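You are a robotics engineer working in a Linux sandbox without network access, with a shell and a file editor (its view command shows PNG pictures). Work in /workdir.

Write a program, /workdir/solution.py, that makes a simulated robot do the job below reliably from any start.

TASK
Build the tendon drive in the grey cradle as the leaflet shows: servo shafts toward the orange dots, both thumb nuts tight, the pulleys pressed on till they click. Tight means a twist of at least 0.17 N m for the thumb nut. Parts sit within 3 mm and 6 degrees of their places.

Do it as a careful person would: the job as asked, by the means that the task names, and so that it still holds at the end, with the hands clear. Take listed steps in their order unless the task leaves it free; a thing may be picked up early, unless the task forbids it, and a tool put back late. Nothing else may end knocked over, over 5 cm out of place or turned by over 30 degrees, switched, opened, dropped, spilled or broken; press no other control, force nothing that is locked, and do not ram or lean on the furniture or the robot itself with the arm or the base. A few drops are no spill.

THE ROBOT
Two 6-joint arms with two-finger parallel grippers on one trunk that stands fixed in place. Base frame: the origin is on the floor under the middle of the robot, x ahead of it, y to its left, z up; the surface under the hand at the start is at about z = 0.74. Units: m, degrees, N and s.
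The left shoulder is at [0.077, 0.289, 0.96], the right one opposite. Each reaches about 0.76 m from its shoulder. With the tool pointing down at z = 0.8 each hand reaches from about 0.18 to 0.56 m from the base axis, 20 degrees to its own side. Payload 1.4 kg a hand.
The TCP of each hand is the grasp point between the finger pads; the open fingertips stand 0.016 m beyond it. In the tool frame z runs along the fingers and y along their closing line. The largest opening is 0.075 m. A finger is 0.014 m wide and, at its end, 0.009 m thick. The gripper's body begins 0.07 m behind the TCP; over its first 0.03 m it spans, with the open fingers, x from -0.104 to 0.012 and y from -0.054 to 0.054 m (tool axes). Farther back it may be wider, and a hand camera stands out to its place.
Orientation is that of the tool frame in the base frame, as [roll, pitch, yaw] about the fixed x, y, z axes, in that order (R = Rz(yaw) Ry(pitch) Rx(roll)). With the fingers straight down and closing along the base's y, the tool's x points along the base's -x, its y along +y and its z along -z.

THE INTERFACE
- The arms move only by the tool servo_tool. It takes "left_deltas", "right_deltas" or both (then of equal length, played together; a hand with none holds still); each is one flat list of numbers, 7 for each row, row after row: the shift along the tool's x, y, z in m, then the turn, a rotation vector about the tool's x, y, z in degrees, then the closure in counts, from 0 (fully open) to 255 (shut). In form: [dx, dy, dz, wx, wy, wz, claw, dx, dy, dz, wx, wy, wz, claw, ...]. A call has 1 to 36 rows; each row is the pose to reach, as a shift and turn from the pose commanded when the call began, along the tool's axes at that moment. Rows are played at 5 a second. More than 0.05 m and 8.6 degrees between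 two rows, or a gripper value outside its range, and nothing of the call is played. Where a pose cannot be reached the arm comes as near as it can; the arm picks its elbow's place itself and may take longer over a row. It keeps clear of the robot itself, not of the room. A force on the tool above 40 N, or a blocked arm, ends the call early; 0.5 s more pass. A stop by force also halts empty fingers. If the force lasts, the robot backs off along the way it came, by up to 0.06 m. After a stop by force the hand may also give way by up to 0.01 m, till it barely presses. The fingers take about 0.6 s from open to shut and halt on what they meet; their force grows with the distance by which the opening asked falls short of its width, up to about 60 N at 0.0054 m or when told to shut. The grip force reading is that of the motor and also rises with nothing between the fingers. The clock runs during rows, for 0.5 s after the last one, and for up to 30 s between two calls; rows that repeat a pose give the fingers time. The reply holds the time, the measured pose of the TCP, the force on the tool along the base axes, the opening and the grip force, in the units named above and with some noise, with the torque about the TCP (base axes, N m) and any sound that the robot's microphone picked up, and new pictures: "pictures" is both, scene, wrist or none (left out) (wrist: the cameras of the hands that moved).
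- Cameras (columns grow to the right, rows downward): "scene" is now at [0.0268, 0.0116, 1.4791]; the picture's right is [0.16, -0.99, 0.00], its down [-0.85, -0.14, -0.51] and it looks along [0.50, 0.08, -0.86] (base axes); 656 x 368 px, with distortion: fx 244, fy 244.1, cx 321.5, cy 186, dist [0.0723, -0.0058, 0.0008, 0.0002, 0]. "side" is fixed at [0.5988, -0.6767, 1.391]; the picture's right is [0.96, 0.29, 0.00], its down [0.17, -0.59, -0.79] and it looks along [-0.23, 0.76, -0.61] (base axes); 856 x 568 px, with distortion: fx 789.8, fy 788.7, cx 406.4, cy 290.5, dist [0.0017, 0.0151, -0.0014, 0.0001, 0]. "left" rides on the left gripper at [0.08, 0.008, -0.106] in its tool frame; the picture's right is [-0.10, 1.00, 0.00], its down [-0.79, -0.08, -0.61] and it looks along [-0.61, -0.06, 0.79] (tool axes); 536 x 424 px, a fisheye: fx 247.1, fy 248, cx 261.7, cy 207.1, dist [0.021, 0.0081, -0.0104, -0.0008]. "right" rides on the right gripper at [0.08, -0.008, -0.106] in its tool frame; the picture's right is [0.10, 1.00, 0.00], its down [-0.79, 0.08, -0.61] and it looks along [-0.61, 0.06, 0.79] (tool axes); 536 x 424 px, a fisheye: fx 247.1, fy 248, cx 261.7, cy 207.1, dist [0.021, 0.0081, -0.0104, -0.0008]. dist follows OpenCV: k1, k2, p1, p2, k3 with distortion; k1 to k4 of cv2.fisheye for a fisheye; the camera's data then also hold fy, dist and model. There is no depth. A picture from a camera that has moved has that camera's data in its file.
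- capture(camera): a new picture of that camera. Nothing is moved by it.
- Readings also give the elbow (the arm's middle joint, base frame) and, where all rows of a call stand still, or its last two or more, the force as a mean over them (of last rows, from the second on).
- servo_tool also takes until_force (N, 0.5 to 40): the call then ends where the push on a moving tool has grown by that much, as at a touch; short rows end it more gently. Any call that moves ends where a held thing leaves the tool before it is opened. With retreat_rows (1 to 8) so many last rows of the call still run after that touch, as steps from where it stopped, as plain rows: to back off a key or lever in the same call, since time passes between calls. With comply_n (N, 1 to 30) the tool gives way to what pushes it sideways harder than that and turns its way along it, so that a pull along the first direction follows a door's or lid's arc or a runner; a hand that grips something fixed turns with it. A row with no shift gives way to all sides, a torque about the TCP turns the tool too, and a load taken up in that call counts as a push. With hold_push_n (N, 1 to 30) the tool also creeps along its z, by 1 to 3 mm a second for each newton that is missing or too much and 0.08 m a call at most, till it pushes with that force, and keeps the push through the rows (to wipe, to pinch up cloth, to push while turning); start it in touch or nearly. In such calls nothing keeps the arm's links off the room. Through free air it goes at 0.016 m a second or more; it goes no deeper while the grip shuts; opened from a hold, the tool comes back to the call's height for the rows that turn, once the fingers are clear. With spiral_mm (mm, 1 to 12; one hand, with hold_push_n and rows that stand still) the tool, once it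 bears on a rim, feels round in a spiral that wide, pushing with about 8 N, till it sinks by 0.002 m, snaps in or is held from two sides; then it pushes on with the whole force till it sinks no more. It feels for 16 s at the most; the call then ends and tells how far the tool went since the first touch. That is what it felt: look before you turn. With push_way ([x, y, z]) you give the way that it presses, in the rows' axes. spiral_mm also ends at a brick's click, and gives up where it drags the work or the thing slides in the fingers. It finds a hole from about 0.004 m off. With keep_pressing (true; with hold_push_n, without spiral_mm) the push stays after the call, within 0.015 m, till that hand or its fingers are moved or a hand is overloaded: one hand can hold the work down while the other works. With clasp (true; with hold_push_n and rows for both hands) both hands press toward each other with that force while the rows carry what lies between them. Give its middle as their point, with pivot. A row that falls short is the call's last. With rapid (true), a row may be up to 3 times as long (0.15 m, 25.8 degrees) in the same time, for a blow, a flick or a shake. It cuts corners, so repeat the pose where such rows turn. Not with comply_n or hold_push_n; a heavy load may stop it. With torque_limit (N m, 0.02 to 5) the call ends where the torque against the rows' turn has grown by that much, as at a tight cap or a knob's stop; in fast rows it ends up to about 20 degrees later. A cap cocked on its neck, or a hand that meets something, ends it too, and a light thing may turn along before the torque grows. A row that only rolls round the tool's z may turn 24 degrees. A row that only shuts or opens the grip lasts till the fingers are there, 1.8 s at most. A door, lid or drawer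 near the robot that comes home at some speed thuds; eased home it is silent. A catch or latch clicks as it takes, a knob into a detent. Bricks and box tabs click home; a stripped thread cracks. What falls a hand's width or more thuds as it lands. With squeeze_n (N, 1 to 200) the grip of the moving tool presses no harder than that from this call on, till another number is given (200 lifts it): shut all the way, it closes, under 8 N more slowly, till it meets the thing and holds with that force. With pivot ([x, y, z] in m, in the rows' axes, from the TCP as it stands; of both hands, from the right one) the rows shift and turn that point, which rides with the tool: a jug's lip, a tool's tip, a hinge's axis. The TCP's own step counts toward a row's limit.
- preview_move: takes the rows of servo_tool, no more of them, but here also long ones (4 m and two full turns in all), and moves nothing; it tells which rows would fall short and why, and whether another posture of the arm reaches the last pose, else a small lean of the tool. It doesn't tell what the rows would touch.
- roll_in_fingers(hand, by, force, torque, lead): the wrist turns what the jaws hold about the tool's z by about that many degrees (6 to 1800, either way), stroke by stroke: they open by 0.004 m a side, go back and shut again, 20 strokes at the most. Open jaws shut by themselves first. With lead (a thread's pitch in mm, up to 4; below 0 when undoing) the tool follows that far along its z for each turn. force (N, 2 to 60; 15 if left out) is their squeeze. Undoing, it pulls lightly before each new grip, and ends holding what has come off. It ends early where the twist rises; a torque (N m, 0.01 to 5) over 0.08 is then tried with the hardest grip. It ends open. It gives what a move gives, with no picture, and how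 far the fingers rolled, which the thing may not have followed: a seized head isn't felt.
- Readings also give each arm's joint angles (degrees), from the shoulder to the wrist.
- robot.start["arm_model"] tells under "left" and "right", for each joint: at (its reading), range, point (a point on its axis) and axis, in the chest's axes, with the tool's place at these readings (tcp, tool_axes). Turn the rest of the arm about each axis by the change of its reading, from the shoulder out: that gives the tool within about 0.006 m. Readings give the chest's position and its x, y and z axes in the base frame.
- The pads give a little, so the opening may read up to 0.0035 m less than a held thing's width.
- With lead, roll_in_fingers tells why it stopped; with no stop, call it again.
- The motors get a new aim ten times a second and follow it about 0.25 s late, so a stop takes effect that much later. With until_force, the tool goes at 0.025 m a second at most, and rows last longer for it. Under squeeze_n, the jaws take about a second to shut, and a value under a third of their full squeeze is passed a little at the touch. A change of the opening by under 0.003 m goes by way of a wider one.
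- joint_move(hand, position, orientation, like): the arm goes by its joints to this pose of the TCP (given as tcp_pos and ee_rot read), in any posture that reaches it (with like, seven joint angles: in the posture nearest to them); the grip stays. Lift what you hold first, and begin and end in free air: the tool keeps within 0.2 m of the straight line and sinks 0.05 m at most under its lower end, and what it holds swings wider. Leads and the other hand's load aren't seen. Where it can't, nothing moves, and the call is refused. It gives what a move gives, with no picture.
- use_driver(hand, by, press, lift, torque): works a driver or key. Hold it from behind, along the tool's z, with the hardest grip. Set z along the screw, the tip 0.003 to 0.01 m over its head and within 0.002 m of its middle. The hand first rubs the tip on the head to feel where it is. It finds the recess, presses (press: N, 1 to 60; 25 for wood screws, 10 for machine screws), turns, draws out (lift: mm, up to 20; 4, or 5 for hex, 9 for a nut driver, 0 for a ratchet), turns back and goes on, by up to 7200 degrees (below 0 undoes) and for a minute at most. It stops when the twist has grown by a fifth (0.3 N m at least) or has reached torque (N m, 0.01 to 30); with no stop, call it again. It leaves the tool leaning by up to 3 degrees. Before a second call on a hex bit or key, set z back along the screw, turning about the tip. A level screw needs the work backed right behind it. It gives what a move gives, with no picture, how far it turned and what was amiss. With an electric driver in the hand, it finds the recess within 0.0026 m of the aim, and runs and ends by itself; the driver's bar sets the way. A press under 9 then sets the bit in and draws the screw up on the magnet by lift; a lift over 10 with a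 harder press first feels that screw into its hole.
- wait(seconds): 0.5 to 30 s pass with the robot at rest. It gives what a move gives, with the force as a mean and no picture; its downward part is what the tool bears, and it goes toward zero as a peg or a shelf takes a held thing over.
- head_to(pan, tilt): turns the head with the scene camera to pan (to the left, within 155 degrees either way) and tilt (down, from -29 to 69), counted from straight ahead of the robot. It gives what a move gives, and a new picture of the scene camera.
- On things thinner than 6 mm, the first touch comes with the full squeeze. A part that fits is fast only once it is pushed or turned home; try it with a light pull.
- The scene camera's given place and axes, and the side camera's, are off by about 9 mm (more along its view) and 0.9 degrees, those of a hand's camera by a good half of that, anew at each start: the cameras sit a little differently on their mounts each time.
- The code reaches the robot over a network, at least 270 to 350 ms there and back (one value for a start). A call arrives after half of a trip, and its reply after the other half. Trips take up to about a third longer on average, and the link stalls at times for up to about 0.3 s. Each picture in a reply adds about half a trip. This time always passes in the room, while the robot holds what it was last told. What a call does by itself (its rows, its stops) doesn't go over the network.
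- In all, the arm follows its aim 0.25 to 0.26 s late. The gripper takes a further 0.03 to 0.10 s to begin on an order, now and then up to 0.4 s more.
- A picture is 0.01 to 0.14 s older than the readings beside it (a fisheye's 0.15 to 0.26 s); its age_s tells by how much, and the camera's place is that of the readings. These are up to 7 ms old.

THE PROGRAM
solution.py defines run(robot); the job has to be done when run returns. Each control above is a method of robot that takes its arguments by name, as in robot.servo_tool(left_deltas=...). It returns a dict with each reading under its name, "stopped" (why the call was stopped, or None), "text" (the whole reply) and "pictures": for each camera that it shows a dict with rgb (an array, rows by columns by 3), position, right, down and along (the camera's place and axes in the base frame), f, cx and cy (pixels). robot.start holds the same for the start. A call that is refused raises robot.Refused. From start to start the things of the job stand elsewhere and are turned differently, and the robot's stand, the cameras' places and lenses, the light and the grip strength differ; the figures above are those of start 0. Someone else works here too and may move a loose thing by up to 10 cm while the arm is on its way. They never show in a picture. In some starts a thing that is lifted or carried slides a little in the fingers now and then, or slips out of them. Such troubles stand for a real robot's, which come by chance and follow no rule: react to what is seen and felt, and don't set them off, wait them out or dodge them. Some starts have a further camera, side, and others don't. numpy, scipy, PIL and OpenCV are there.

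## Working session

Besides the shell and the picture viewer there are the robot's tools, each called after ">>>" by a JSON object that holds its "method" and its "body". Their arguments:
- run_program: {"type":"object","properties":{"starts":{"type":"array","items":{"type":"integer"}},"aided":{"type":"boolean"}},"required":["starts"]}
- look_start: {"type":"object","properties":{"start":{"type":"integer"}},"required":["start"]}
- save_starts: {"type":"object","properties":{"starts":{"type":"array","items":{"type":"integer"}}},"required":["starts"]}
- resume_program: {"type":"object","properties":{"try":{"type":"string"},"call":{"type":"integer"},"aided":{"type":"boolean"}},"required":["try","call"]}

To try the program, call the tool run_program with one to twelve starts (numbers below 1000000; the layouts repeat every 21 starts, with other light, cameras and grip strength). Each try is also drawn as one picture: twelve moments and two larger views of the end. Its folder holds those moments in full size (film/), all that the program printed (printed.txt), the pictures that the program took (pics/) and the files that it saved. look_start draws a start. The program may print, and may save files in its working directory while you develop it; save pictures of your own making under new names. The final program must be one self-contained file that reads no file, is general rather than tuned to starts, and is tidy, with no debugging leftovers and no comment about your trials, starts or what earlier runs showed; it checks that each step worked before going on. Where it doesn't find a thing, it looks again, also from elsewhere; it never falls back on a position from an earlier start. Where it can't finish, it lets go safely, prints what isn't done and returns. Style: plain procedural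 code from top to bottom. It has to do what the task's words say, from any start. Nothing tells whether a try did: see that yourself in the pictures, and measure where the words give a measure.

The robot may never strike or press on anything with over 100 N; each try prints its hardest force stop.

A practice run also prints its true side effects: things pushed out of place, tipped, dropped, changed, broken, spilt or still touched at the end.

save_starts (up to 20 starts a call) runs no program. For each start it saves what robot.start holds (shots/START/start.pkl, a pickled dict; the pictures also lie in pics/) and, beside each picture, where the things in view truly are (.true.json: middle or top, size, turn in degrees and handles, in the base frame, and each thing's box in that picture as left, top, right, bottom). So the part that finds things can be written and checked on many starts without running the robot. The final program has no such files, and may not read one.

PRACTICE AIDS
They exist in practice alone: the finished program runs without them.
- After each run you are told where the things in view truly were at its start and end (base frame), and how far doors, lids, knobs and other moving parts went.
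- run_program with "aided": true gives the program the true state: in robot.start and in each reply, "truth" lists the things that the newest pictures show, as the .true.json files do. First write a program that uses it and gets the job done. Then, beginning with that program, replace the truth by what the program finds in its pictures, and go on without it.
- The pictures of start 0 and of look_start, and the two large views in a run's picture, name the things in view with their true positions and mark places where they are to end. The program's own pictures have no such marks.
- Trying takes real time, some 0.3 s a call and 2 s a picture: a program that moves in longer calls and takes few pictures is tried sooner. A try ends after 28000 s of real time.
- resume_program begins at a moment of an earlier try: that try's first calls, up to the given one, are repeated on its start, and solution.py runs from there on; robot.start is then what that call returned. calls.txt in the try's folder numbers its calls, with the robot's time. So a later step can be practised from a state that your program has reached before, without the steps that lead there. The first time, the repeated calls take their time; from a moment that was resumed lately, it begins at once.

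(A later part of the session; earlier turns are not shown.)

```bash
cd /workdir && cat dev/src/4_planning.py dev/src/5_arms.py
```

```text
# ---------------------------------------------------------------- choosing grasps

def gripper_points():
    """Points on the gripper, its camera and the wrist in mm: x, y, z, and how far each moves with the opening."""
    points = []
    for z in range(16, -45, -4):
        front, thick = np.interp(-z, (-16, -1, 19, 36, 45), (-6, -16, -32, -49, -62)), np.interp(-z, (-16, 12, 35, 50), (8, 9, 16, 22))
        points += itertools.product(np.linspace(front, 7.5, int(-front / 7) + 3), (0, thick), [z])
    points += itertools.product(np.linspace(-100, 8, 8), (0, 12, 25), [-45])
    fingers = [(x, y * side, z, side / 2) for x, y, z in points for side in (-1, 1)]
    body = itertools.product(np.linspace(-104, 12, 6), np.linspace(-54, 54, 6), [-70], [0])
    camera = [(x, y, z, 0) for x, z in ((70, -113), (80, -106), (86, -101), (97, -116), (107.5, -131.5)) for y in range(-21, 22, 7)]
    wrist = itertools.product((-80, -8), (-36, 36), [-195], [0])
    return np.array([*fingers, *body, *camera, *wrist], float)


GRIPPER = gripper_points()
HEADROOM = 0.006 * (GRIPPER[:, 2] < -44)  # kept over things by the points that are far from the fingertips
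PADS = np.array([0, 0, 0.008])
MARGINS, CRAMPED = (2, 4, 7, 12, 20), (np.inf, 9, 5, 2.5, 1, 0)  # room beside the gripper in mm; the cost by how many of these it has
HOVER, LOOSE = 0.055, 0.007
STAND_FRONT, STAND_TOP = 0.185, 0.885  # the robot's own stand
STROKE_COST = 600  # for a nut, this over the length of its strokes
TIPPING = 80  # by how much a fallen part is turned toward upright in one move
FAR_GRASPS = (  # for round parts at the end of the reach: tilt, the fingertips' height and how short of the middle the pads are in mm, cost
    (53, 2, 2, 7), (55, 2, 2, 8), (56, 3, 4, 10), (53, 6, 3, 11), (57, 5, 4, 13), (50, 8, 4, 14), (54, 8.5, 4, 16), (58, 8, 4, 17))
SPINS = np.array([frame(turn=yawed(angle)) for angle in range(0, 360, 10)])


def gripper_at(poses, gap):
    """The gripper's points for a tool pose, or for a stack of them."""
    points = GRIPPER[:, :3] / 1e3 + np.outer(GRIPPER[:, 3], [0, gap, 0])
    return points @ np.swapaxes(poses[..., :3, :3], -1, -2) + poses[..., None, :3, 3]


def grasp_at(heading, tilt, place, lowest, roll=0.0):
    """The tool's pose on a thing, with the pads at a place and their lowest corner at a height."""
    turn = tool_turn(heading, tilt, roll)
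    return frame([*(place - (turn @ PADS)[:2]), lowest - 0.016 * turn[2, 2] + 0.007 * abs(turn[2, 0])], turn)


@functools.cache
def grasps_for(kind, fall):
    """For each way to hold a part: the tool's pose on it, the skew with which the tool comes to it, the width there,
    the opening to come with, the cost, and whether the part can be fitted so or only be put somewhere better."""
    if any(fall):
        lie, size = lying(kind, fall), BOUNDS[kind]["hi"] * [2, 2, 1]
        *place, height = carry(lie, [0, 0, 0.0287 if kind == "servo" else 0.007])
        ways = [(fall[0], size[0 if fall[0] else 1])] + [(90, size[2])] * (fall == ON_EDGE)
        rows = [(inv(lie) @ grasp_at(heading + turn, tilt, place, max(0.002, height - 0.011, tilt / 1e3 - 0.051)), 0, width, width + 0.014,
                 abs(tilt - 10) / 20, False) for turn, width in ways for heading in (0, 180) for tilt in np.arange(-32, 59, 3)]
    elif kind == "servo":
        rows = [(grasp_at(heading, tilt, (0, 0), 0.0215), 0, 0.0196, 0.034, tilt / 12, tilt <= 35) for heading in (0, 180) for tilt in range(0, 56, 5)]
        rows += [(grasp_at(heading, tilt, (0, 0), 0.0215), 0, 0.054, 0.068, 3 + tilt / 12, False) for heading in (90, 270) for tilt in range(0, 56, 5)]
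        rows += [(grasp_at(90 - 90 * end, 55, (-0.012 * end, 0), 0.0215), skew, 0.0196, 0.04, 9 + abs(skew) / 3, False)
                 for end in (-1, 1) for skew in (-14, 0, 14)]
    elif kind == "plate":
        levels = [(-0.004, 0), (0.0001, 0)] + [(-0.005 - abs(roll) / 12e3, roll) for roll in (-12, -8, -4, 4, 8, 12)]
        rows = [(grasp_at(90 * end, tilt, (0, along / 1e3), lowest, roll), 0, 0.0468, 0.06,
                 tilt ** 2 / 500 + abs(along) / 10 + abs(roll) / 2 + (lowest > 0), tilt <= 40 and abs(along) <= 40)
                for end in (-1, 1) for tilt in range(-20, 51, 10) for along in (*range(-40, 41, 10), -84 * end) for lowest, roll in levels]
    else:
        width, lowest = 2 * BOUNDS[kind]["hi"][0], 0.003 if kind == "nut" else 0.002
        rows = [(grasp_at(0, tilt, (0, 0), lowest), 0, width, width + 0.014, tilt / 8, tilt <= 30) for tilt in range(0, 51, 5)]
        rows += [(frame(turn=yawed(heading)) @ grasp_at(0, tilt, (-short / 1e3, 0), low / 1e3), 0, width, width + 0.014, cost, False)
                 for tilt, low, short, cost in FAR_GRASPS for heading in (0, 5)]
    grasps = dict(zip(("pose", "skew", "width", "gap", "cost", "fits"), map(np.array, zip(*rows))))
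    return dict(grasps, approach=np.array([spun(pose, carry(pose, PADS), skew) for pose, skew in zip(grasps["pose"], grasps["skew"])]))


def cells_of(points):
    return ((points[..., :2] - GRID[0, 0, :2] + STEP / 2) * 1e3)[..., ::-1]


def reliefs_of(ground, things):
    """Maps of the height of all that stands on the table, a pixel to a mm, each widened by one of the margins."""
    heights = cv2.resize(ground, None, fx=STEP * 1e3, fy=STEP * 1e3, interpolation=cv2.INTER_NEAREST)
    solids = [carry(thing["pose"], outline([shape], np.ones(3), 0.002)[0]) for thing in things for shape in SHAPES[thing["kind"]]]
    for points in sorted(solids, key=lambda points: points[:, 2].max()):
        cv2.fillConvexPoly(heights, cv2.convexHull(np.rint(cells_of(points)).astype(np.int32)), points[:, 2].max() - TABLE + 0.002)
    reliefs = []
    for growth in np.diff((0, *MARGINS)):
        heights = cv2.dilate(heights, cv2.getStructuringElement(cv2.MORPH_ELLIPSE, (2 * growth + 1, 2 * growth + 1)))
        reliefs.append(heights)
    return reliefs


def strain_at(arm, poses):
    """The cost of poses to the joints: infinite beyond a limit, and high where the elbow is so straight that the arm wobbles."""
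    joints = joints_for(arm["hand"], poses)
    room = np.minimum(joints - np.maximum(LOW, LOW + arm["offsets"]), HIGH + arm["offsets"] - joints).min(-1)
    return np.where(room > 0, 3 / (1 + np.abs(room) / 4) + np.interp(joints[..., 2], (24, 32, 38, 46), (13, 6, 2.5, 0)), np.inf)


def costs_at(arm, poses, gaps, reliefs, hover=HOVER):
    """How ill the tool comes down to each of a stack of poses; infinite where it can't."""
    costs = (strain_at(arm, poses) + strain_at(arm, raised(poses, hover))) / 2
    for failed in arm["failed"]:
        costs += 4 * (np.abs((poses - failed) * [1, 1, 1, 15]).max((-1, -2)) < 0.3)
    gaps = np.broadcast_to(gaps, costs.shape)
    for gap in np.unique(gaps):
        some = np.isfinite(costs) & (gaps == gap)
        points = gripper_at(poses[some], gap)
        cells = cells_of(points)
        heights = np.where((points[..., 0] < STAND_FRONT) & (points[..., 2] < STAND_TOP), 0, points[..., 2] - TABLE)
        heights = np.maximum(heights - HEADROOM, np.minimum(heights, 0.001))
        costs[some] += np.take(CRAMPED, sum((heights > pixels_at(relief, cells)).all(-1) for relief in reliefs))
    return costs


def grasp_costs(arm, kind, pose, tools, gaps, reliefs, hover=HOVER):
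    """The costs of the tool's poses on a part, by grasp and by spin; only round parts have more than one spin."""
    spins = SPINS if kind in ROUND else SPINS[:1]
    return costs_at(arm, pose @ spins @ tools[:, None], gaps[:, None], reliefs, hover)


def longest_stroke(costs):
    """The spin at which the longest clockwise run of possible spins begins, and its length in degrees."""
    runs = [np.argmax(np.isinf(np.roll(costs[::-1], first + 1))) for first in range(len(costs))]
    return int(np.argmax(runs)), 10 * (max(runs) - 1)


def fitting_costs(arm, kind, pose, reliefs):
    """Like grasp_costs, for putting a part in its place in the cradle; a nut needs room for long strokes."""
    grasps = grasps_for(kind, UPRIGHT)
    costs = grasp_costs(arm, kind, pose, grasps["pose"], grasps["width"] + LOOSE, reliefs, 0.04) + np.where(grasps["fits"], 0, np.inf)[:, None]
    for row in costs if kind == "nut" else ():
        first, length = longest_stroke(np.where(row < 8, row, np.inf))
        row[:] = np.inf
        row[first] = STROKE_COST / length if length >= 40 else np.inf
    return costs


def best_move(arm, thing, picking, goal, placing):
    """The cheapest grasp to take a thing to a goal with, given the costs at both ends."""
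    grasps = grasps_for(thing["kind"], thing["fall"])
    totals = picking.min(1) + placing.min(1) + grasps["cost"]
    best = totals.argmin()
    return {"arm": arm, "thing": thing, "cost": totals[best], "width": grasps["width"][best], "gap": grasps["gap"][best],
            "grasp": grasps["pose"][best], "approach": SPINS[picking[best].argmin()] @ grasps["approach"][best],
            "goal": goal @ SPINS[placing[best].argmin()], "place": None, "ease": placing[best].min()}


def free_spots(job, kind, fall, reliefs):
    """Some poses for a part on the bare table, clear of all else, from those nearest to the cradle and the robot.
    One that is not upright may roll, and keeps farther from the table's edge."""
    bounds = cv2.dilate(job["ground"], np.ones((31, 31) if any(fall) else (15, 15), np.uint8))
    spots = GRID[::8, ::8][bounds[::8, ::8] == 0]
    distances = np.linalg.norm(spots - job["built"][0]["pose"][:3, 3] + [0.1, 0, 0], axis=1)
    spots = spots[np.argsort(distances)[:(distances < 0.45).sum()]]
    poses = np.array([frame(spot) for spot in spots])[:, None] @ SPINS[::3] @ lying(kind, fall)
    points = points_of(thing_at(kind, np.eye(4)))[::3] @ np.swapaxes(poses[..., :3, :3], -1, -2) + poses[..., None, :3, 3]
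    poses = poses[~pixels_at(reliefs[-1], cells_of(points)).any(-1)][:900]
    return poses[::11 if len(poses) > 500 else 5 if len(poses) > 200 else 1]


def plan_move(job, things):
    """The best next move for one of some like things: to its place, or toward upright if it has fallen over,
    or else to a spot from which that can be done."""
    arms, kind, fall = job["arms"], things[0]["kind"], things[0]["fall"]
    grasps, reliefs = grasps_for(kind, fall), reliefs_of(job["ground"], job["built"] + job["loose"])

    def picking_at(pose, reliefs):
        return {arm["hand"]: grasp_costs(arm, kind, pose, grasps["approach"], grasps["gap"], reliefs) for arm in arms}

    def placing_at(arm, pose):
        play_room = REST_HEIGHT if kind == "plate" else 0.004 * any(fall)
        return grasp_costs(arm, kind, raised(pose, play_room), grasps["pose"], grasps["gap"], reliefs)

    def direct_move(thing, picking):
        return min((dict(best_move(arm, thing, picking[arm["hand"]], goal, placing), place=number)
                    for arm, number, goal, placing in ends), key=lambda move: move["cost"])

    if any(fall):
        tipped = np.multiply(fall, max(0, 1 - TIPPING / np.linalg.norm(fall)))
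        ends = [(arm, None, goal, placing_at(arm, goal)) for goal in free_spots(job, kind, tipped, reliefs) for arm in arms]
    else:
        goals = {number: job["built"][0]["pose"] @ place for number, place in missing(job, kind).items()}
        ends = [(arm, number, goal, fitting_costs(arm, kind, goal, reliefs)) for number, goal in goals.items() for arm in arms]
    starts = [(thing, picking_at(thing["pose"], reliefs_of(job["ground"], job["built"] + without(job["loose"], thing)))) for thing in things]
    best = min((direct_move(thing, picking) for thing, picking in starts), key=lambda move: move["cost"])
    for pose in free_spots(job, kind, fall, reliefs) if best["cost"] > 13 else ():
        onward = direct_move(thing_at(kind, pose, fall), picking_at(pose, reliefs))["cost"] + 6
        for arm in arms if onward < best["cost"] else ():
            placing = placing_at(arm, pose)
            for thing, picking in starts:
                move = best_move(arm, thing, picking[arm["hand"]], pose, placing)
                best = min(best, dict(move, cost=move["cost"] / 2 + onward), key=lambda move: move["cost"])
    return best


# ---------------------------------------------------------------- moving an arm

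FRICTION = np.array([0.12, 0.38, 0.25, 0.28, 0.13, 0.19])  # by how much each joint trails its command
STIFFNESS = np.radians([75, 75, 75, 11, 11, 11])  # N m for each degree
TRAVEL_HEIGHT = TABLE + 0.08


class Setback(Exception):
    """A step has not worked."""


def read_pose(reply, hand):
    return frame(reply[hand + "_tcp_pos"], Rotation.from_euler("xyz", reply[hand + "_ee_rot"], degrees=True).as_matrix())


def new_arm(robot, hand):
    read = read_pose(robot.start, hand)
    mount = inv(read) @ view_of(robot.start["pictures"][hand])["pose"]
    return {"robot": robot, "hand": hand, "reply": robot.start, "command": read, "opening": 0.075, "offsets": np.zeros(6),
            "trim": np.eye(4), "mount": mount, "load": None, "parked": False, "clicked": False, "failed": [], "free twist": 0.05}


def as_true(arm, read):
    return arm["trim"] @ pose_at(arm["hand"], joints_for(arm["hand"], read) + arm["offsets"])


def as_read(arm, true):
    return pose_at(arm["hand"], joints_for(arm["hand"], inv(arm["trim"]) @ true) - arm["offsets"])


def tool_of(arm):
    return as_true(arm, read_pose(arm["reply"], arm["hand"]))


def aim_of(arm):
    return as_true(arm, arm["command"])


def gap_of(arm):
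    return arm["reply"][arm["hand"] + "_finger_gap"]


def load_of(arm):
    """The held part where it is now."""
    return thing_at(arm["load"]["kind"], tool_of(arm) @ arm["load"]["pose"])


def play(arm, poses, **options):
    """Commands the true poses, one to a row. Tells whether a twist ended it; any other stop is a setback."""
    hand, arm["parked"], count = arm["hand"], False, 7 if options.get("rapid") else 20
    for first in range(0, len(poses), count):
        goals = [as_read(arm, pose) for pose in poses[first:first + count]]
        steps = [inv(arm["command"]) @ goal for goal in goals]
        rows = [float(value) for step in steps for value in (*step[:3, 3], *np.degrees(rotvec(step)), round(255 - 3400 * arm["opening"]))]
        reply = arm["robot"].servo_tool(**{hand + "_deltas": rows}, **options)
        arm.update(reply=reply, command=goals[-1], clicked=arm["clicked"] or "snap" in reply["text"])
        if reply["stopped"] or "out of reach" in reply["text"]:
            arm["command"] = read_pose(reply, hand)
            distance, angle = apart(arm["command"], goals[-1])
            note("    SHORT", mm(distance), round(angle, 1), sound(arm)[1:])  # dev
            if "the torque grew" in reply["text"] or "left the tool" in reply["text"] and not arm["load"]:
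                return True
            if reply["stopped"] and "blocked" not in reply["text"] or distance > 0.02 or angle > 5:
                raise Setback(f"the {hand} arm did not get there: {reply['stopped'] or 'out of reach'}")
        if arm["load"] and gap_of(arm) < 0.01:
            raise Setback(f"the {arm['load']['kind']} has slipped out of the fingers")
    return False


def path(poses, step=0.035):
    """Rows that lead through the poses from the first on, none longer than step."""
    rows = []
    for begin, end in zip(poses, poses[1:]):
        distance, angle = apart(begin, end)
        count = int(max(distance / step, angle / 7)) + 1
        rows += [between(begin, end, (k + 1) / count) for k in range(count)]
    return rows


def go(arm, goal, step=0.035):
    play(arm, path([aim_of(arm), goal], step) + [goal])


def rise(arm, height):
    """Lifts the tool straight up by a height, or as far as the joints allow."""
    poses = np.array([raised(tool_of(arm), step) for step in np.linspace(0, height, 9)])
    go(arm, poses[np.cumprod(np.isfinite(strain_at(arm, poses[1:]))).sum()], 0.015)


def open_to(arm, opening):
    arm["opening"] = opening
    play(arm, [aim_of(arm)] * 2)


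def grip(arm, force):
    arm["opening"] = 0.0
    play(arm, [tool_of(arm)] * 2, squeeze_n=force)


def steer(arm, goal, step=0.02):
    """Goes straight to a pose, commanding each joint as far beyond it as it will trail."""
    now, wanted, aim = (joints_for(arm["hand"], pose) for pose in (tool_of(arm), goal, aim_of(arm)))
    way = np.sign(wanted - now) * (np.abs(wanted - now) > 0.04)
    go(arm, pose_at(arm["hand"], wanted + np.where(way, way * np.clip(way * (aim - now), FRICTION, 5 * FRICTION), aim - now)), step)


def settle(arm, goal, tolerance=0.001):
    """Steers to a pose in free air till the readings agree with it."""
    for _ in range(4):
        steer(arm, goal)
        distance, angle = apart(tool_of(arm), goal)
        if distance < tolerance and angle < 0.6:
            break
    note("    settled", _ + 1, mm(tool_of(arm)[:3, 3] - goal[:3, 3]), round(angle, 2))  # dev


def bearing(arm, pose, force):
    """The command with which the soft arm, held up at a pose, presses straight down with a force."""
    joints = joints_for(arm["hand"], pose)
    levers = np.array([(pose_at(arm["hand"], joints + step) - pose)[2] @ [*PADS, 1] for step in 0.01 * np.eye(6)]) / np.radians(0.01)
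    return pose_at(arm["hand"], joints - force * levers / STIFFNESS)


def lowest_at(arm, pose):
    """The height of the lowest point of the gripper and of what it holds; over the robot's stand, points count as lower."""
    points = gripper_at(pose, 0.075)
    if arm["load"]:
        bounds = BOUNDS[arm["load"]["kind"]]
        points = np.vstack([points, carry(pose @ arm["load"]["pose"], list(itertools.product(*zip(bounds["lo"], bounds["hi"]))))])
    return (points[:, 2] - (points[:, 0] < STAND_FRONT) * (STAND_TOP - TRAVEL_HEIGHT)).min()


def travel(arm, goal):
    """Goes to a pose by the joints, with the shoulder raised as far as it takes to pass over all things."""
    begin, end = joints_for(arm["hand"], aim_of(arm)), joints_for(arm["hand"], goal)
    distance, angle = apart(aim_of(arm), goal)
    poses = []
    for joints in np.linspace(begin, end, int(max(distance / 0.03, np.abs(end - begin).max() / 6)) + 2) if distance > 0.02 or angle > 12 else ():
        while lowest_at(arm, pose_at(arm["hand"], joints)) < TRAVEL_HEIGHT:
            joints = joints - [0, 0.3, 0, 0, 0, 0]
        poses.append(pose_at(arm["hand"], joints))
    play(arm, path([aim_of(arm), *poses, goal], 0.045) + [goal])


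def park(arm):
    """Takes the arm out of the head camera's way."""
    if not arm["parked"]:
        pose = frame([0.27, 0.3 * SIDE[arm["hand"]], 1.14], tool_turn(0, 38))
        arm["trim"] = np.eye(4)
        travel(arm, as_true(arm, pose))
        turn = Rotation.from_matrix(pose[:3, :3]).as_euler("xyz", degrees=True)
        arm["reply"] = arm["robot"].joint_move(hand=arm["hand"], position=pose[:3, 3].tolist(), orientation=turn.tolist(),
                                               like=list(arm["reply"][arm["hand"] + "_joint angles"]))
        arm["command"], arm["parked"] = pose, True


def look(arm):
    """A picture from the hand's camera, placed where that truly is."""
    play(arm, [aim_of(arm)], pictures="wrist")
    view = dict(view_of(arm["reply"]["pictures"][arm["hand"]]), pose=tool_of(arm) @ arm["mount"], gap=gap_of(arm))
    hide_fingers(view, arm["mount"], view["gap"])
    return view


def make_way(job, arm=None):
    """Parks all arms but the given one."""
    for other in without(job["arms"], arm):
        park(other)


def viewpoints(job, arm, point, distance):
    """Tool poses from which the camera sees a point, from the rightmost heading to the leftmost, each as steep as can be."""
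    outward, poses = np.degrees(np.arctan2(*(point - shoulder_of(arm["hand"]))[1::-1])), []
    relief = reliefs_of(job["ground"], [])[-1]
    for heading in outward + np.arange(-60, 61, 10):
        choices = [frame(point - distance * turn[:, 2], turn) for turn in (tool_turn(heading, tilt) for tilt in range(5, 56, 5))]
        choices = np.array([raised(pose, max(0, TRAVEL_HEIGHT + 0.01 - lowest_at(arm, pose))) for pose in choices])
        points = gripper_at(choices, 0.075)
        free = (points[..., 2] - TABLE > pixels_at(relief, cells_of(points))).all(-1)
        poses += list(choices[free & (strain_at(arm, choices) < 2.5)][:1])
    return poses


def look_at(job, point, arm, like):
    """A picture of a point from nearby; if it can be, by the given arm and with the tool turned like a given pose."""
    for distance, arm in itertools.product((0.1, 0.17, 0.26), [arm] + without(job["arms"], arm)):
        poses = viewpoints(job, arm, point, distance)
        if poses:
            make_way(job, arm)
            arm["opening"] = 0.06
            travel(arm, min(poses, key=lambda pose: apart(pose, like)[1]))
            return look(arm)
    return None
```

```bash
cd /workdir && cat dev/src/6_survey.py dev/src/8_run.py dev/devtail.py dev/build.py dev/ed.py
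```

```text
# ---------------------------------------------------------------- getting one's bearings

OFFSET_SPREAD = np.array([1.0, 1.5, 1.5, 2.0, 1.5, 3.5])
GAZES = ((0, 56), (20, 50), (-20, 62), (0, 42))  # the head's pan and tilt
SURE = 0.55  # the share of its edges that a thing must show to be taken for real


def head_view(job, pan, tilt):
    """A picture from the head with both arms out of its way; once the cradle's place is known, the camera's is set by it."""
    make_way(job)
    view = view_of(job["robot"].head_to(pan=pan, tilt=tilt)["pictures"]["scene"])
    if job["built"]:
        cradle = job["built"][0]
        view["pose"] = cradle["pose"] @ inv(job["first guess"]) @ view["pose"]
        seen = locate(view, cradle, job["built"], 0.03, 3)
        view["pose"] = cradle["pose"] @ inv(seen["pose"]) @ view["pose"]
    return view


def ground_in(view, known):
    """The heights of what bounds the bare table: pale boards and walls are tall, other things low, the floor nothing."""
    paint = pixels_at(view["paint"], project(view, GRID))
    rough = cv2.morphologyEx(((paint != WOOD) & ~covered(view, known, GRID)).astype(np.uint8), cv2.MORPH_CLOSE, np.ones((5, 5), np.uint8))
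    rough = cv2.morphologyEx(rough, cv2.MORPH_OPEN, np.ones((21, 21), np.uint8)) > 0
    floor = np.cumsum(~rough, 0) == 0
    pale = rough & (cv2.blur((rough & np.isin(paint, (WHITE, GREY))).astype(np.float32), (21, 21)) > 0.25)
    tall = np.minimum(3.5 * STEP * np.cumsum(pale, 0), 0.4) * pale
    return cv2.dilate(np.maximum(tall, np.where(floor, 1e-5, 0.04) * rough).astype(np.float32), np.ones((3, 5), np.uint8))


def solve_offsets(job, sights):
    """The joints' offsets and the cradle's place that agree best with how the hand cameras saw the cradle."""
    def cradle_at(guess):
        return frame([*guess[:2], TABLE], yawed(guess[2]))

    def misses(guess):
        rows = [guess[3:] / np.tile(OFFSET_SPREAD, 2), (guess[:3] - first) / [0.02, 0.02, 2]]
        for number, joints, seen in sights:
            arm = job["arms"][number]
            miss = inv(cradle_at(guess)) @ pose_at(arm["hand"], joints + guess[3:].reshape(2, 6)[number]) @ arm["mount"] @ seen
            rows += [miss[:3, 3] / 0.0008, np.degrees(rotvec(miss)) / 0.25]
        return np.concatenate(rows)

    first = np.array([*job["first guess"][:2, 3], yaw_of(job["first guess"])])
    best = least_squares(misses, [*first, *np.zeros(12)], x_scale=[0.01, 0.01] + [1] * 13, loss="soft_l1", f_scale=2)
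    job["built"][0]["pose"] = cradle_at(best.x)
    for arm, offsets in zip(job["arms"], best.x[3:].reshape(2, 6)):
        arm["offsets"] = offsets
    note("  solved", mm(best.x[:2]), np.round(best.x[2:], 1), "worst", np.round(np.abs(best.fun[15:]).max(), 1))  # dev


def calibrate(job):
    """Finds the cradle, and lets each hand look at it from three sides."""
    job["built"] = []
    for gaze in GAZES:
        found = find(head_view(job, *gaze), "cradle", [], 1)
        if found and found[0]["share"] > 0.45:
            break
    else:
        raise Setback("the cradle was not found")
    job["built"], job["first guess"], sights = found, found[0]["pose"], []
    for number, arm in enumerate(job["arms"]):
        given, views = arm["mount"], []
        for share in (0.5, 0.0, 1.0, 0.25, 0.75):
            poses = viewpoints(job, arm, job["built"][0]["pose"][:3, 3] + 0.02 * UP, 0.11)
            if not poses or sum(sight[0] == number for sight in sights) == 3:
                break
            travel(arm, poses[round(share * (len(poses) - 1))])
            views.append(look(arm))
            arm["mount"] = find_mount(given, views)
            view = dict(views[-1], pose=tool_of(arm) @ arm["mount"])
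            seen = locate(view, job["built"][0], [], 0.07, 12, (20, 20, 20, 5, 5, 8))
            seen = fit([view], seen, [], seen["pose"], (20, 20, 20, 5, 5, 8))
            note(arm["hand"], "cradle", round(seen["share"], 2), mm(seen["pose"][:3, 3] - job["built"][0]["pose"][:3, 3]))  # dev
            show("cradle", view, [seen])  # dev
            if seen["share"] > SURE:
                sights.append((number, joints_for(arm["hand"], read_pose(arm["reply"], arm["hand"])), inv(view["pose"]) @ seen["pose"]))
                solve_offsets(job, sights)
        park(arm)
    job["arms"] = [arm for number, arm in enumerate(job["arms"]) if sum(sight[0] == number for sight in sights) > 1]
    if not job["arms"]:
        raise Setback("the hand cameras did not find the cradle")


def missing(job, kind):
    """The places for this kind of part that are still empty, by their numbers."""
    taken = [thing["place"] for thing in job["built"] if thing["kind"] == kind]
    return {number: place for number, place in enumerate(PLACES[kind]) if number not in taken}


def loose_of(job, kind):
    return [thing for thing in job["loose"] if thing["kind"] == kind]


def bare_table(job, kind):
    """Where a part may lie: on the table around the cradle and within reach, but not where a hand has looked for it in vain."""
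    bare = ((job["ground"] == 0) | (kind == "plate")) & (np.linalg.norm(GRID - job["built"][0]["pose"][:3, 3], axis=-1) < 0.48)
    bare &= np.any([np.linalg.norm(GRID - shoulder_of(hand), axis=-1) < 0.77 for hand in SIDE], axis=0)
    for point in job["in vain"][kind]:
        bare &= np.linalg.norm((GRID - point)[..., :2], axis=-1) > 0.015
    return bare


def survey(job, gaze):
    """Finds the loose parts in a picture from the head, and gives that. What a hand has measured stays if the head agrees."""
    view, loose = head_view(job, *gaze), [thing for thing in loose_of(job, "rest") if thing.get("bare")]
    for kind in ("plate", "servo", "pulley", "nut"):
        for thing in find(view, kind, job["built"] + loose, len(missing(job, kind)), bare_table(job, kind)) if missing(job, kind) else ():
            same = [old for old in loose_of(job, kind) if old.get("measured") and np.linalg.norm((middle_of(old) - middle_of(thing))[:2]) < 0.016]
            if same or thing["share"] > SURE:
                loose.append((same + [thing])[0])
        if kind == "plate" and not any(thing["kind"] == "rest" for thing in loose):
            loose += [thing_at("rest", raised(thing["pose"], -REST_HEIGHT)) for thing in loose]
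        if kind == "plate" and gaze == GAZES[0]:
            job["ground"] = ground_in(view, job["built"] + loose)
    job["loose"] = loose
    note("survey", [(thing["kind"][:2], *mm(middle_of(thing)[:2], 0), round(thing.get("share", 0), 2)) for thing in loose])  # dev
    show("survey", view, job["built"] + loose)  # dev
    return view


def sweep(job, kind, point):
    """Looks for a part around a point with a hand's camera."""
    arm = min(job["arms"], key=lambda arm: np.linalg.norm(shoulder_of(arm["hand"]) - point))
    view = look_at(job, point, arm, frame(turn=tool_turn(0, 0)))
    others, near = job["built"] + job["loose"], np.linalg.norm(GRID - point, axis=-1) < 0.15
    for pose in likely_places(view, kind, others, 2, bare_table(job, kind) & near) if view else ():
        found = identify(view, thing_at(kind, pose), others, job["drops"].get(kind))
        note("  sweep", mm(point[:2], 0), round(found["share"], 2), mm(middle_of(found)[:2], 0), found["fall"])  # dev
        show("sweep", view, [found], others)  # dev
        if found["share"] > SURE:
            job["loose"].append(dict(found, measured=True))
            return


def seek(job, kind):
    """The loose parts of a kind. While some are not accounted for, the head looks from other angles, and then
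    the hands look where one was dropped, where the head saw something like one, and all round the cradle."""
    for gaze in GAZES:
        view = survey(job, gaze)
        if len(loose_of(job, kind)) == len(missing(job, kind)):
            return loose_of(job, kind)
    points = [np.array([*job["drops"][kind][:2, 3], TABLE])] if kind in job["drops"] else []
    points += [pose[:3, 3] for pose in likely_places(view, kind, job["built"] + job["loose"], 2, bare_table(job, kind))]
    points += [carry(job["built"][0]["pose"], [x, y, 0]) for x in (0.08, -0.08, 0.22) for y in (0, 0.2, -0.2)]
    for point in points:
        if len(loose_of(job, kind)) < len(missing(job, kind)):
            sweep(job, kind, point)
    if not loose_of(job, kind):
        job["in vain"][kind] = []
        raise Setback(f"no {kind} was found")
    return loose_of(job, kind)


# ---------------------------------------------------------------- the job

def move_next(job, kind):
    """Takes one part of a kind to its place, or a step toward it."""
    if job["begun"]:
        go_on_with(job, job["begun"])
        return
    things = seek(job, kind)
    move = plan_move(job, [thing for thing in things if any(thing["fall"])][:1] or things)
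    for _ in range(2):
        tell(move)  # dev
        arm = move["arm"]
        move = plan_move(job, [inspect(job, move)])
        if move["arm"] is arm:
            break
    tell(move)  # dev
    if np.isinf(move["cost"]) and kind == "plate" and not job["drawn"]:
        draw_nearer(job, move["thing"])
        return
    if np.isinf(move["cost"]):
        raise Setback(f"the {kind} is out of the hands' reach")
    fetch(job, move)
    checkpoint(job, move, "held")  # dev
    if move["place"] is None:
        set_down(job, move["arm"], move["goal"])
    else:
        install(job, move)


def recover(job, arm):
    """Frees a hand after a setback. A part that it still holds goes back to where it came from."""
    load = arm["load"]
    if load and gap_of(arm) > 0.01:
        job["begun"] = None
        rise(arm, 0.03)
        set_down(job, arm, load["origin"])
    else:
        if load:
            job["drops"][load["kind"]], job["in vain"][load["kind"]] = load_of(arm)["pose"], []
        arm["load"] = None
        let_go(arm, max(0.035, gap_of(arm) + 0.01) if gap_of(arm) < 0.06 else 0.075)
        show("setback", look(arm), [], [])  # dev


def attempt(job, step, *arguments):
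    """Does a step; after a setback, frees the hands. Tells whether the step worked."""
    try:
        step(job, *arguments)
        return True
    except (Setback, job["robot"].Refused) as setback:
        print(setback)
        note("SETBACK", setback)  # dev
    for _, arm in itertools.product(range(3), job["arms"]):
        try:
            if not arm["parked"]:
                recover(job, arm)
                park(arm)
        except (Setback, job["robot"].Refused) as setback:
            print(setback)
            note("SETBACK", setback)  # dev
    return False


def run(robot):
    job = {"robot": robot, "arms": [new_arm(robot, hand) for hand in SIDE], "built": [], "loose": [],
           "ground": np.zeros(GRID.shape[:2], np.float32), "drops": {}, "drawn": False, "begun": None, "in vain": {kind: [] for kind in PLACES}}
    if attempt(job, calibrate) or attempt(job, calibrate):
        build(job)
    undone = [f"{len(missing(job, kind))} x {kind}" for kind in PLACES if missing(job, kind)]
    print("Not done: " + ", ".join(undone) if undone else "The tendon drive is built.")


def build(job):
    """Fits the parts in the leaflet's order; it stops at a kind of part that fails time after time."""
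    for kind in PLACES:
        worked = []
        while missing(job, kind) and len(worked) < 30 and worked[-7:] != [False] * 7:
            checkpoint(job, None, kind)  # dev
            worked.append(attempt(job, move_next, kind))
        if missing(job, kind):
            break
    attempt(job, make_way)
    checkpoint(job, None, "end")  # dev


# ================================================================ development only
import pickle, time, traceback
DEV = {"calls": 0, "shown": 0, "time": 0.0, "log": [], "notes": open("notes.txt", "w")}
np.set_printoptions(suppress=True, linewidth=200, legacy="1.25")


def mm(value, digits=1):
    return np.round(np.asarray(value) * 1e3, digits)


def note(*words):
    print("%d %.0fs" % (DEV["calls"], DEV["time"]), *words, file=DEV["notes"], flush=True)


def sound(arm):
    return [line for line in arm["reply"]["text"].split("\n") if not any(line.startswith(key) for key in ("time_s", "left_", "right_", "chest", "head"))]


CP = {0:(.436,0),1:(.486,.05),2:(.436,0),3:(.486,0),4:(.486,.05),5:(.436,0),6:(.385,.15),7:(.436,0),8:(.536,0),9:(.486,.05),10:(.436,.15),11:(.486,.15),12:(.486,0),13:(.385,.05),14:(.486,0),15:(.436,.05),16:(.486,0),17:(.436,.10),18:(.385,.10),19:(.385,.05),20:(.436,.10)}
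TRUE_NAMES = {"servo": ("servo", 0.025), "plate": ("clamp plate", 0.0025), "nut": ("thumb nut", 0.0065), "pulley": ("tendon pulley", 0.007)}


def truth_miss(arm, thing):
    truth, job = arm["reply"].get("truth"), DEV.get("job")
    if not truth or not job:
        return ""
    cradle = job["built"][0]["pose"]
    if "CP" not in DEV:
        DEV["CP"] = min(CP.values(), key=lambda p: np.linalg.norm(cradle[:2, 3] - p))
    name, height = TRUE_NAMES[thing["kind"]]
    mine = carry(frame([*DEV["CP"], 0.74]) @ inv(cradle) @ thing["pose"], [0, 0, height])
    near = [t for t in truth if t["name"] == name]
    if not near:
        return "no truth"
    t = min(near, key=lambda t: np.linalg.norm(mine - t["centre"]))
    return "ERR %s true %s tilt %s" % (mm(mine - t["centre"]), mm(np.subtract(t["centre"], [*DEV["CP"], 0.74 + height]), 1), t["tilt"])


def true_yaw(arm, axis, new=True):
    if "truth" not in arm["robot"].start:
        return 0
    if new:
        look(arm)
    return ([round(t["yaw"]) for t in arm["reply"].get("truth", []) if t["name"] == "thumb nut" and abs(t["centre"][1] - axis[1]) < 0.03 and t["centre"][2] > 0.78] + [None])[0]


def tell(move):
    g = move["thing"]["pose"] @ move["approach"]
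    more = "/%.0f/r%.0f/s%.0f" % (carry(move["grasp"], PADS)[1] * 1e3, np.degrees(np.arcsin(g[2, 1])), apart(move["grasp"], move["approach"])[1]) if move["thing"]["kind"] == "plate" else "e" * bool(move["width"] > 0.05)
    note("MOVE", move["thing"]["kind"] + (str(move["thing"]["fall"]).replace(" ", "") if any(move["thing"]["fall"]) else ""), mm(move["thing"]["pose"][:2, 3], 0), round(yaw_of(move["thing"]["pose"])), move["arm"]["hand"], "tilt", "%.0f%s" % (np.degrees(np.arcsin(-g[2, 0])), more),
         "width", mm(move["width"]), "->", move["place"], mm(move["goal"][:2, 3], 0), round(yaw_of(move["goal"])), "cost", round(move["cost"], 1))


def show(tag, view, things, others=()):
    scale = 2
    image = cv2.resize((255 * (np.clip(view["rgb"] * 0.85, 0, 255) / 255) ** 0.7).astype(np.uint8), None, fx=scale, fy=scale, interpolation=cv2.INTER_CUBIC)
    for thing in things:
        own, _, _, weight = edges_of(view, thing, list(things) + list(others), 3.0)
        for (u, v), w in zip((project(view, carry(thing["pose"], own)) + 0.5) * scale - 0.5, weight):
            cv2.circle(image, (int(u * 16), int(v * 16)), 10, (0, 255, 0) if w > 0.9 else (0, 160, 255), -1, cv2.LINE_AA, 4)
    name = "v%03d_%s" % (DEV["calls"], tag)
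    cv2.imwrite(name + ".jpg", image[..., ::-1], [cv2.IMWRITE_JPEG_QUALITY, 88])
    slim = {key: value for key, value in view.items() if key in ("pose", "lens", "gap")}
    DEV["log"].append({"show": name, "view": slim, "picture": DEV["picture"], "things": pickle.loads(pickle.dumps(list(things))), "others": pickle.loads(pickle.dumps(list(others))),
                       "arms": {arm["hand"]: pickle.loads(pickle.dumps({key: arm[key] for key in ("mount", "offsets", "trim", "load")})) for arm in DEV.get("arms", ())}})


def checkpoint(job, move, tag):
    note("CHECKPOINT", tag)
    DEV["job"] = job
    robot = job["robot"]
    for holder in (job, *job["arms"]):
        holder["robot"] = None
    for arm in job["arms"]:
        arm["reply"] = dict(arm["reply"], pictures={})
    pickle.dump((job, move), open("state%03d.pkl" % DEV["calls"], "wb"))
    for holder in (job, *job["arms"]):
        holder["robot"] = robot


def restore(robot, name):
    job, move = pickle.loads(name) if isinstance(name, bytes) else pickle.load(open(name, "rb"))
    for holder in (job, *job["arms"]):
        holder["robot"] = robot
    DEV["arms"], DEV["job"] = job["arms"], job
    return job, move


class Logged:
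    def __init__(self, robot):
        self.robot, self.start, self.Refused = robot, robot.start, robot.Refused

    def __getattr__(self, name):
        def call(**words):
            reply = getattr(self.robot, name)(**words)
            DEV["calls"] += 1
            DEV["time"] = reply.get("time_s", DEV["time"])
            for camera, picture in reply.get("pictures", {}).items():
                DEV["picture"] = dict(picture, rgb=cv2.imencode(".png", picture["rgb"])[1])
            DEV["log"].append({"call": DEV["calls"], "name": name, "words": words, "reply": dict(reply, pictures={})})
            return reply
        return call


real_run, real_new_arm = run, new_arm


def new_arm(robot, hand):
    arm = real_new_arm(robot, hand)
    DEV.setdefault("arms", []).append(arm)
    return arm


def run(robot):
    began = time.time()
    try:
        real_run(Logged(robot))
    except Exception:
        note(traceback.format_exc())
        print(traceback.format_exc().splitlines()[-1][:150])
    finally:
        pickle.dump(DEV["log"], open("log.pkl", "wb"))
        print("calls", DEV["calls"], "sim", DEV["time"], "real", round(time.time() - began), "cpu", round(time.process_time()))
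import sys,glob,re
src=''.join(open(f).read() for f in sorted(glob.glob('/workdir/dev/src/*.py')))
if len(sys.argv)>1 and sys.argv[1]=='final':
    src=''.join(l for l in src.splitlines(True) if not l.rstrip().endswith('# dev'))
    src=re.sub(r'\n{4,}','\n\n\n',src)
else:
    for extra in sys.argv[1:]: src+='\n\n'+open(extra).read()
    src+=open('/workdir/dev/devtail.py').read()
open('/workdir/solution.py','w').write(src)
compile(src,'solution.py','exec')
def sub(f,a,b,n=1):
    import glob
    p=glob.glob('/workdir/dev/src/%s*.py'%f)[0];s=open(p).read();assert s.count(a)>=1,(f,a);assert n==0 or s.count(a)==n,(f,a,s.count(a));open(p,'w').write(s.replace(a,b))
```

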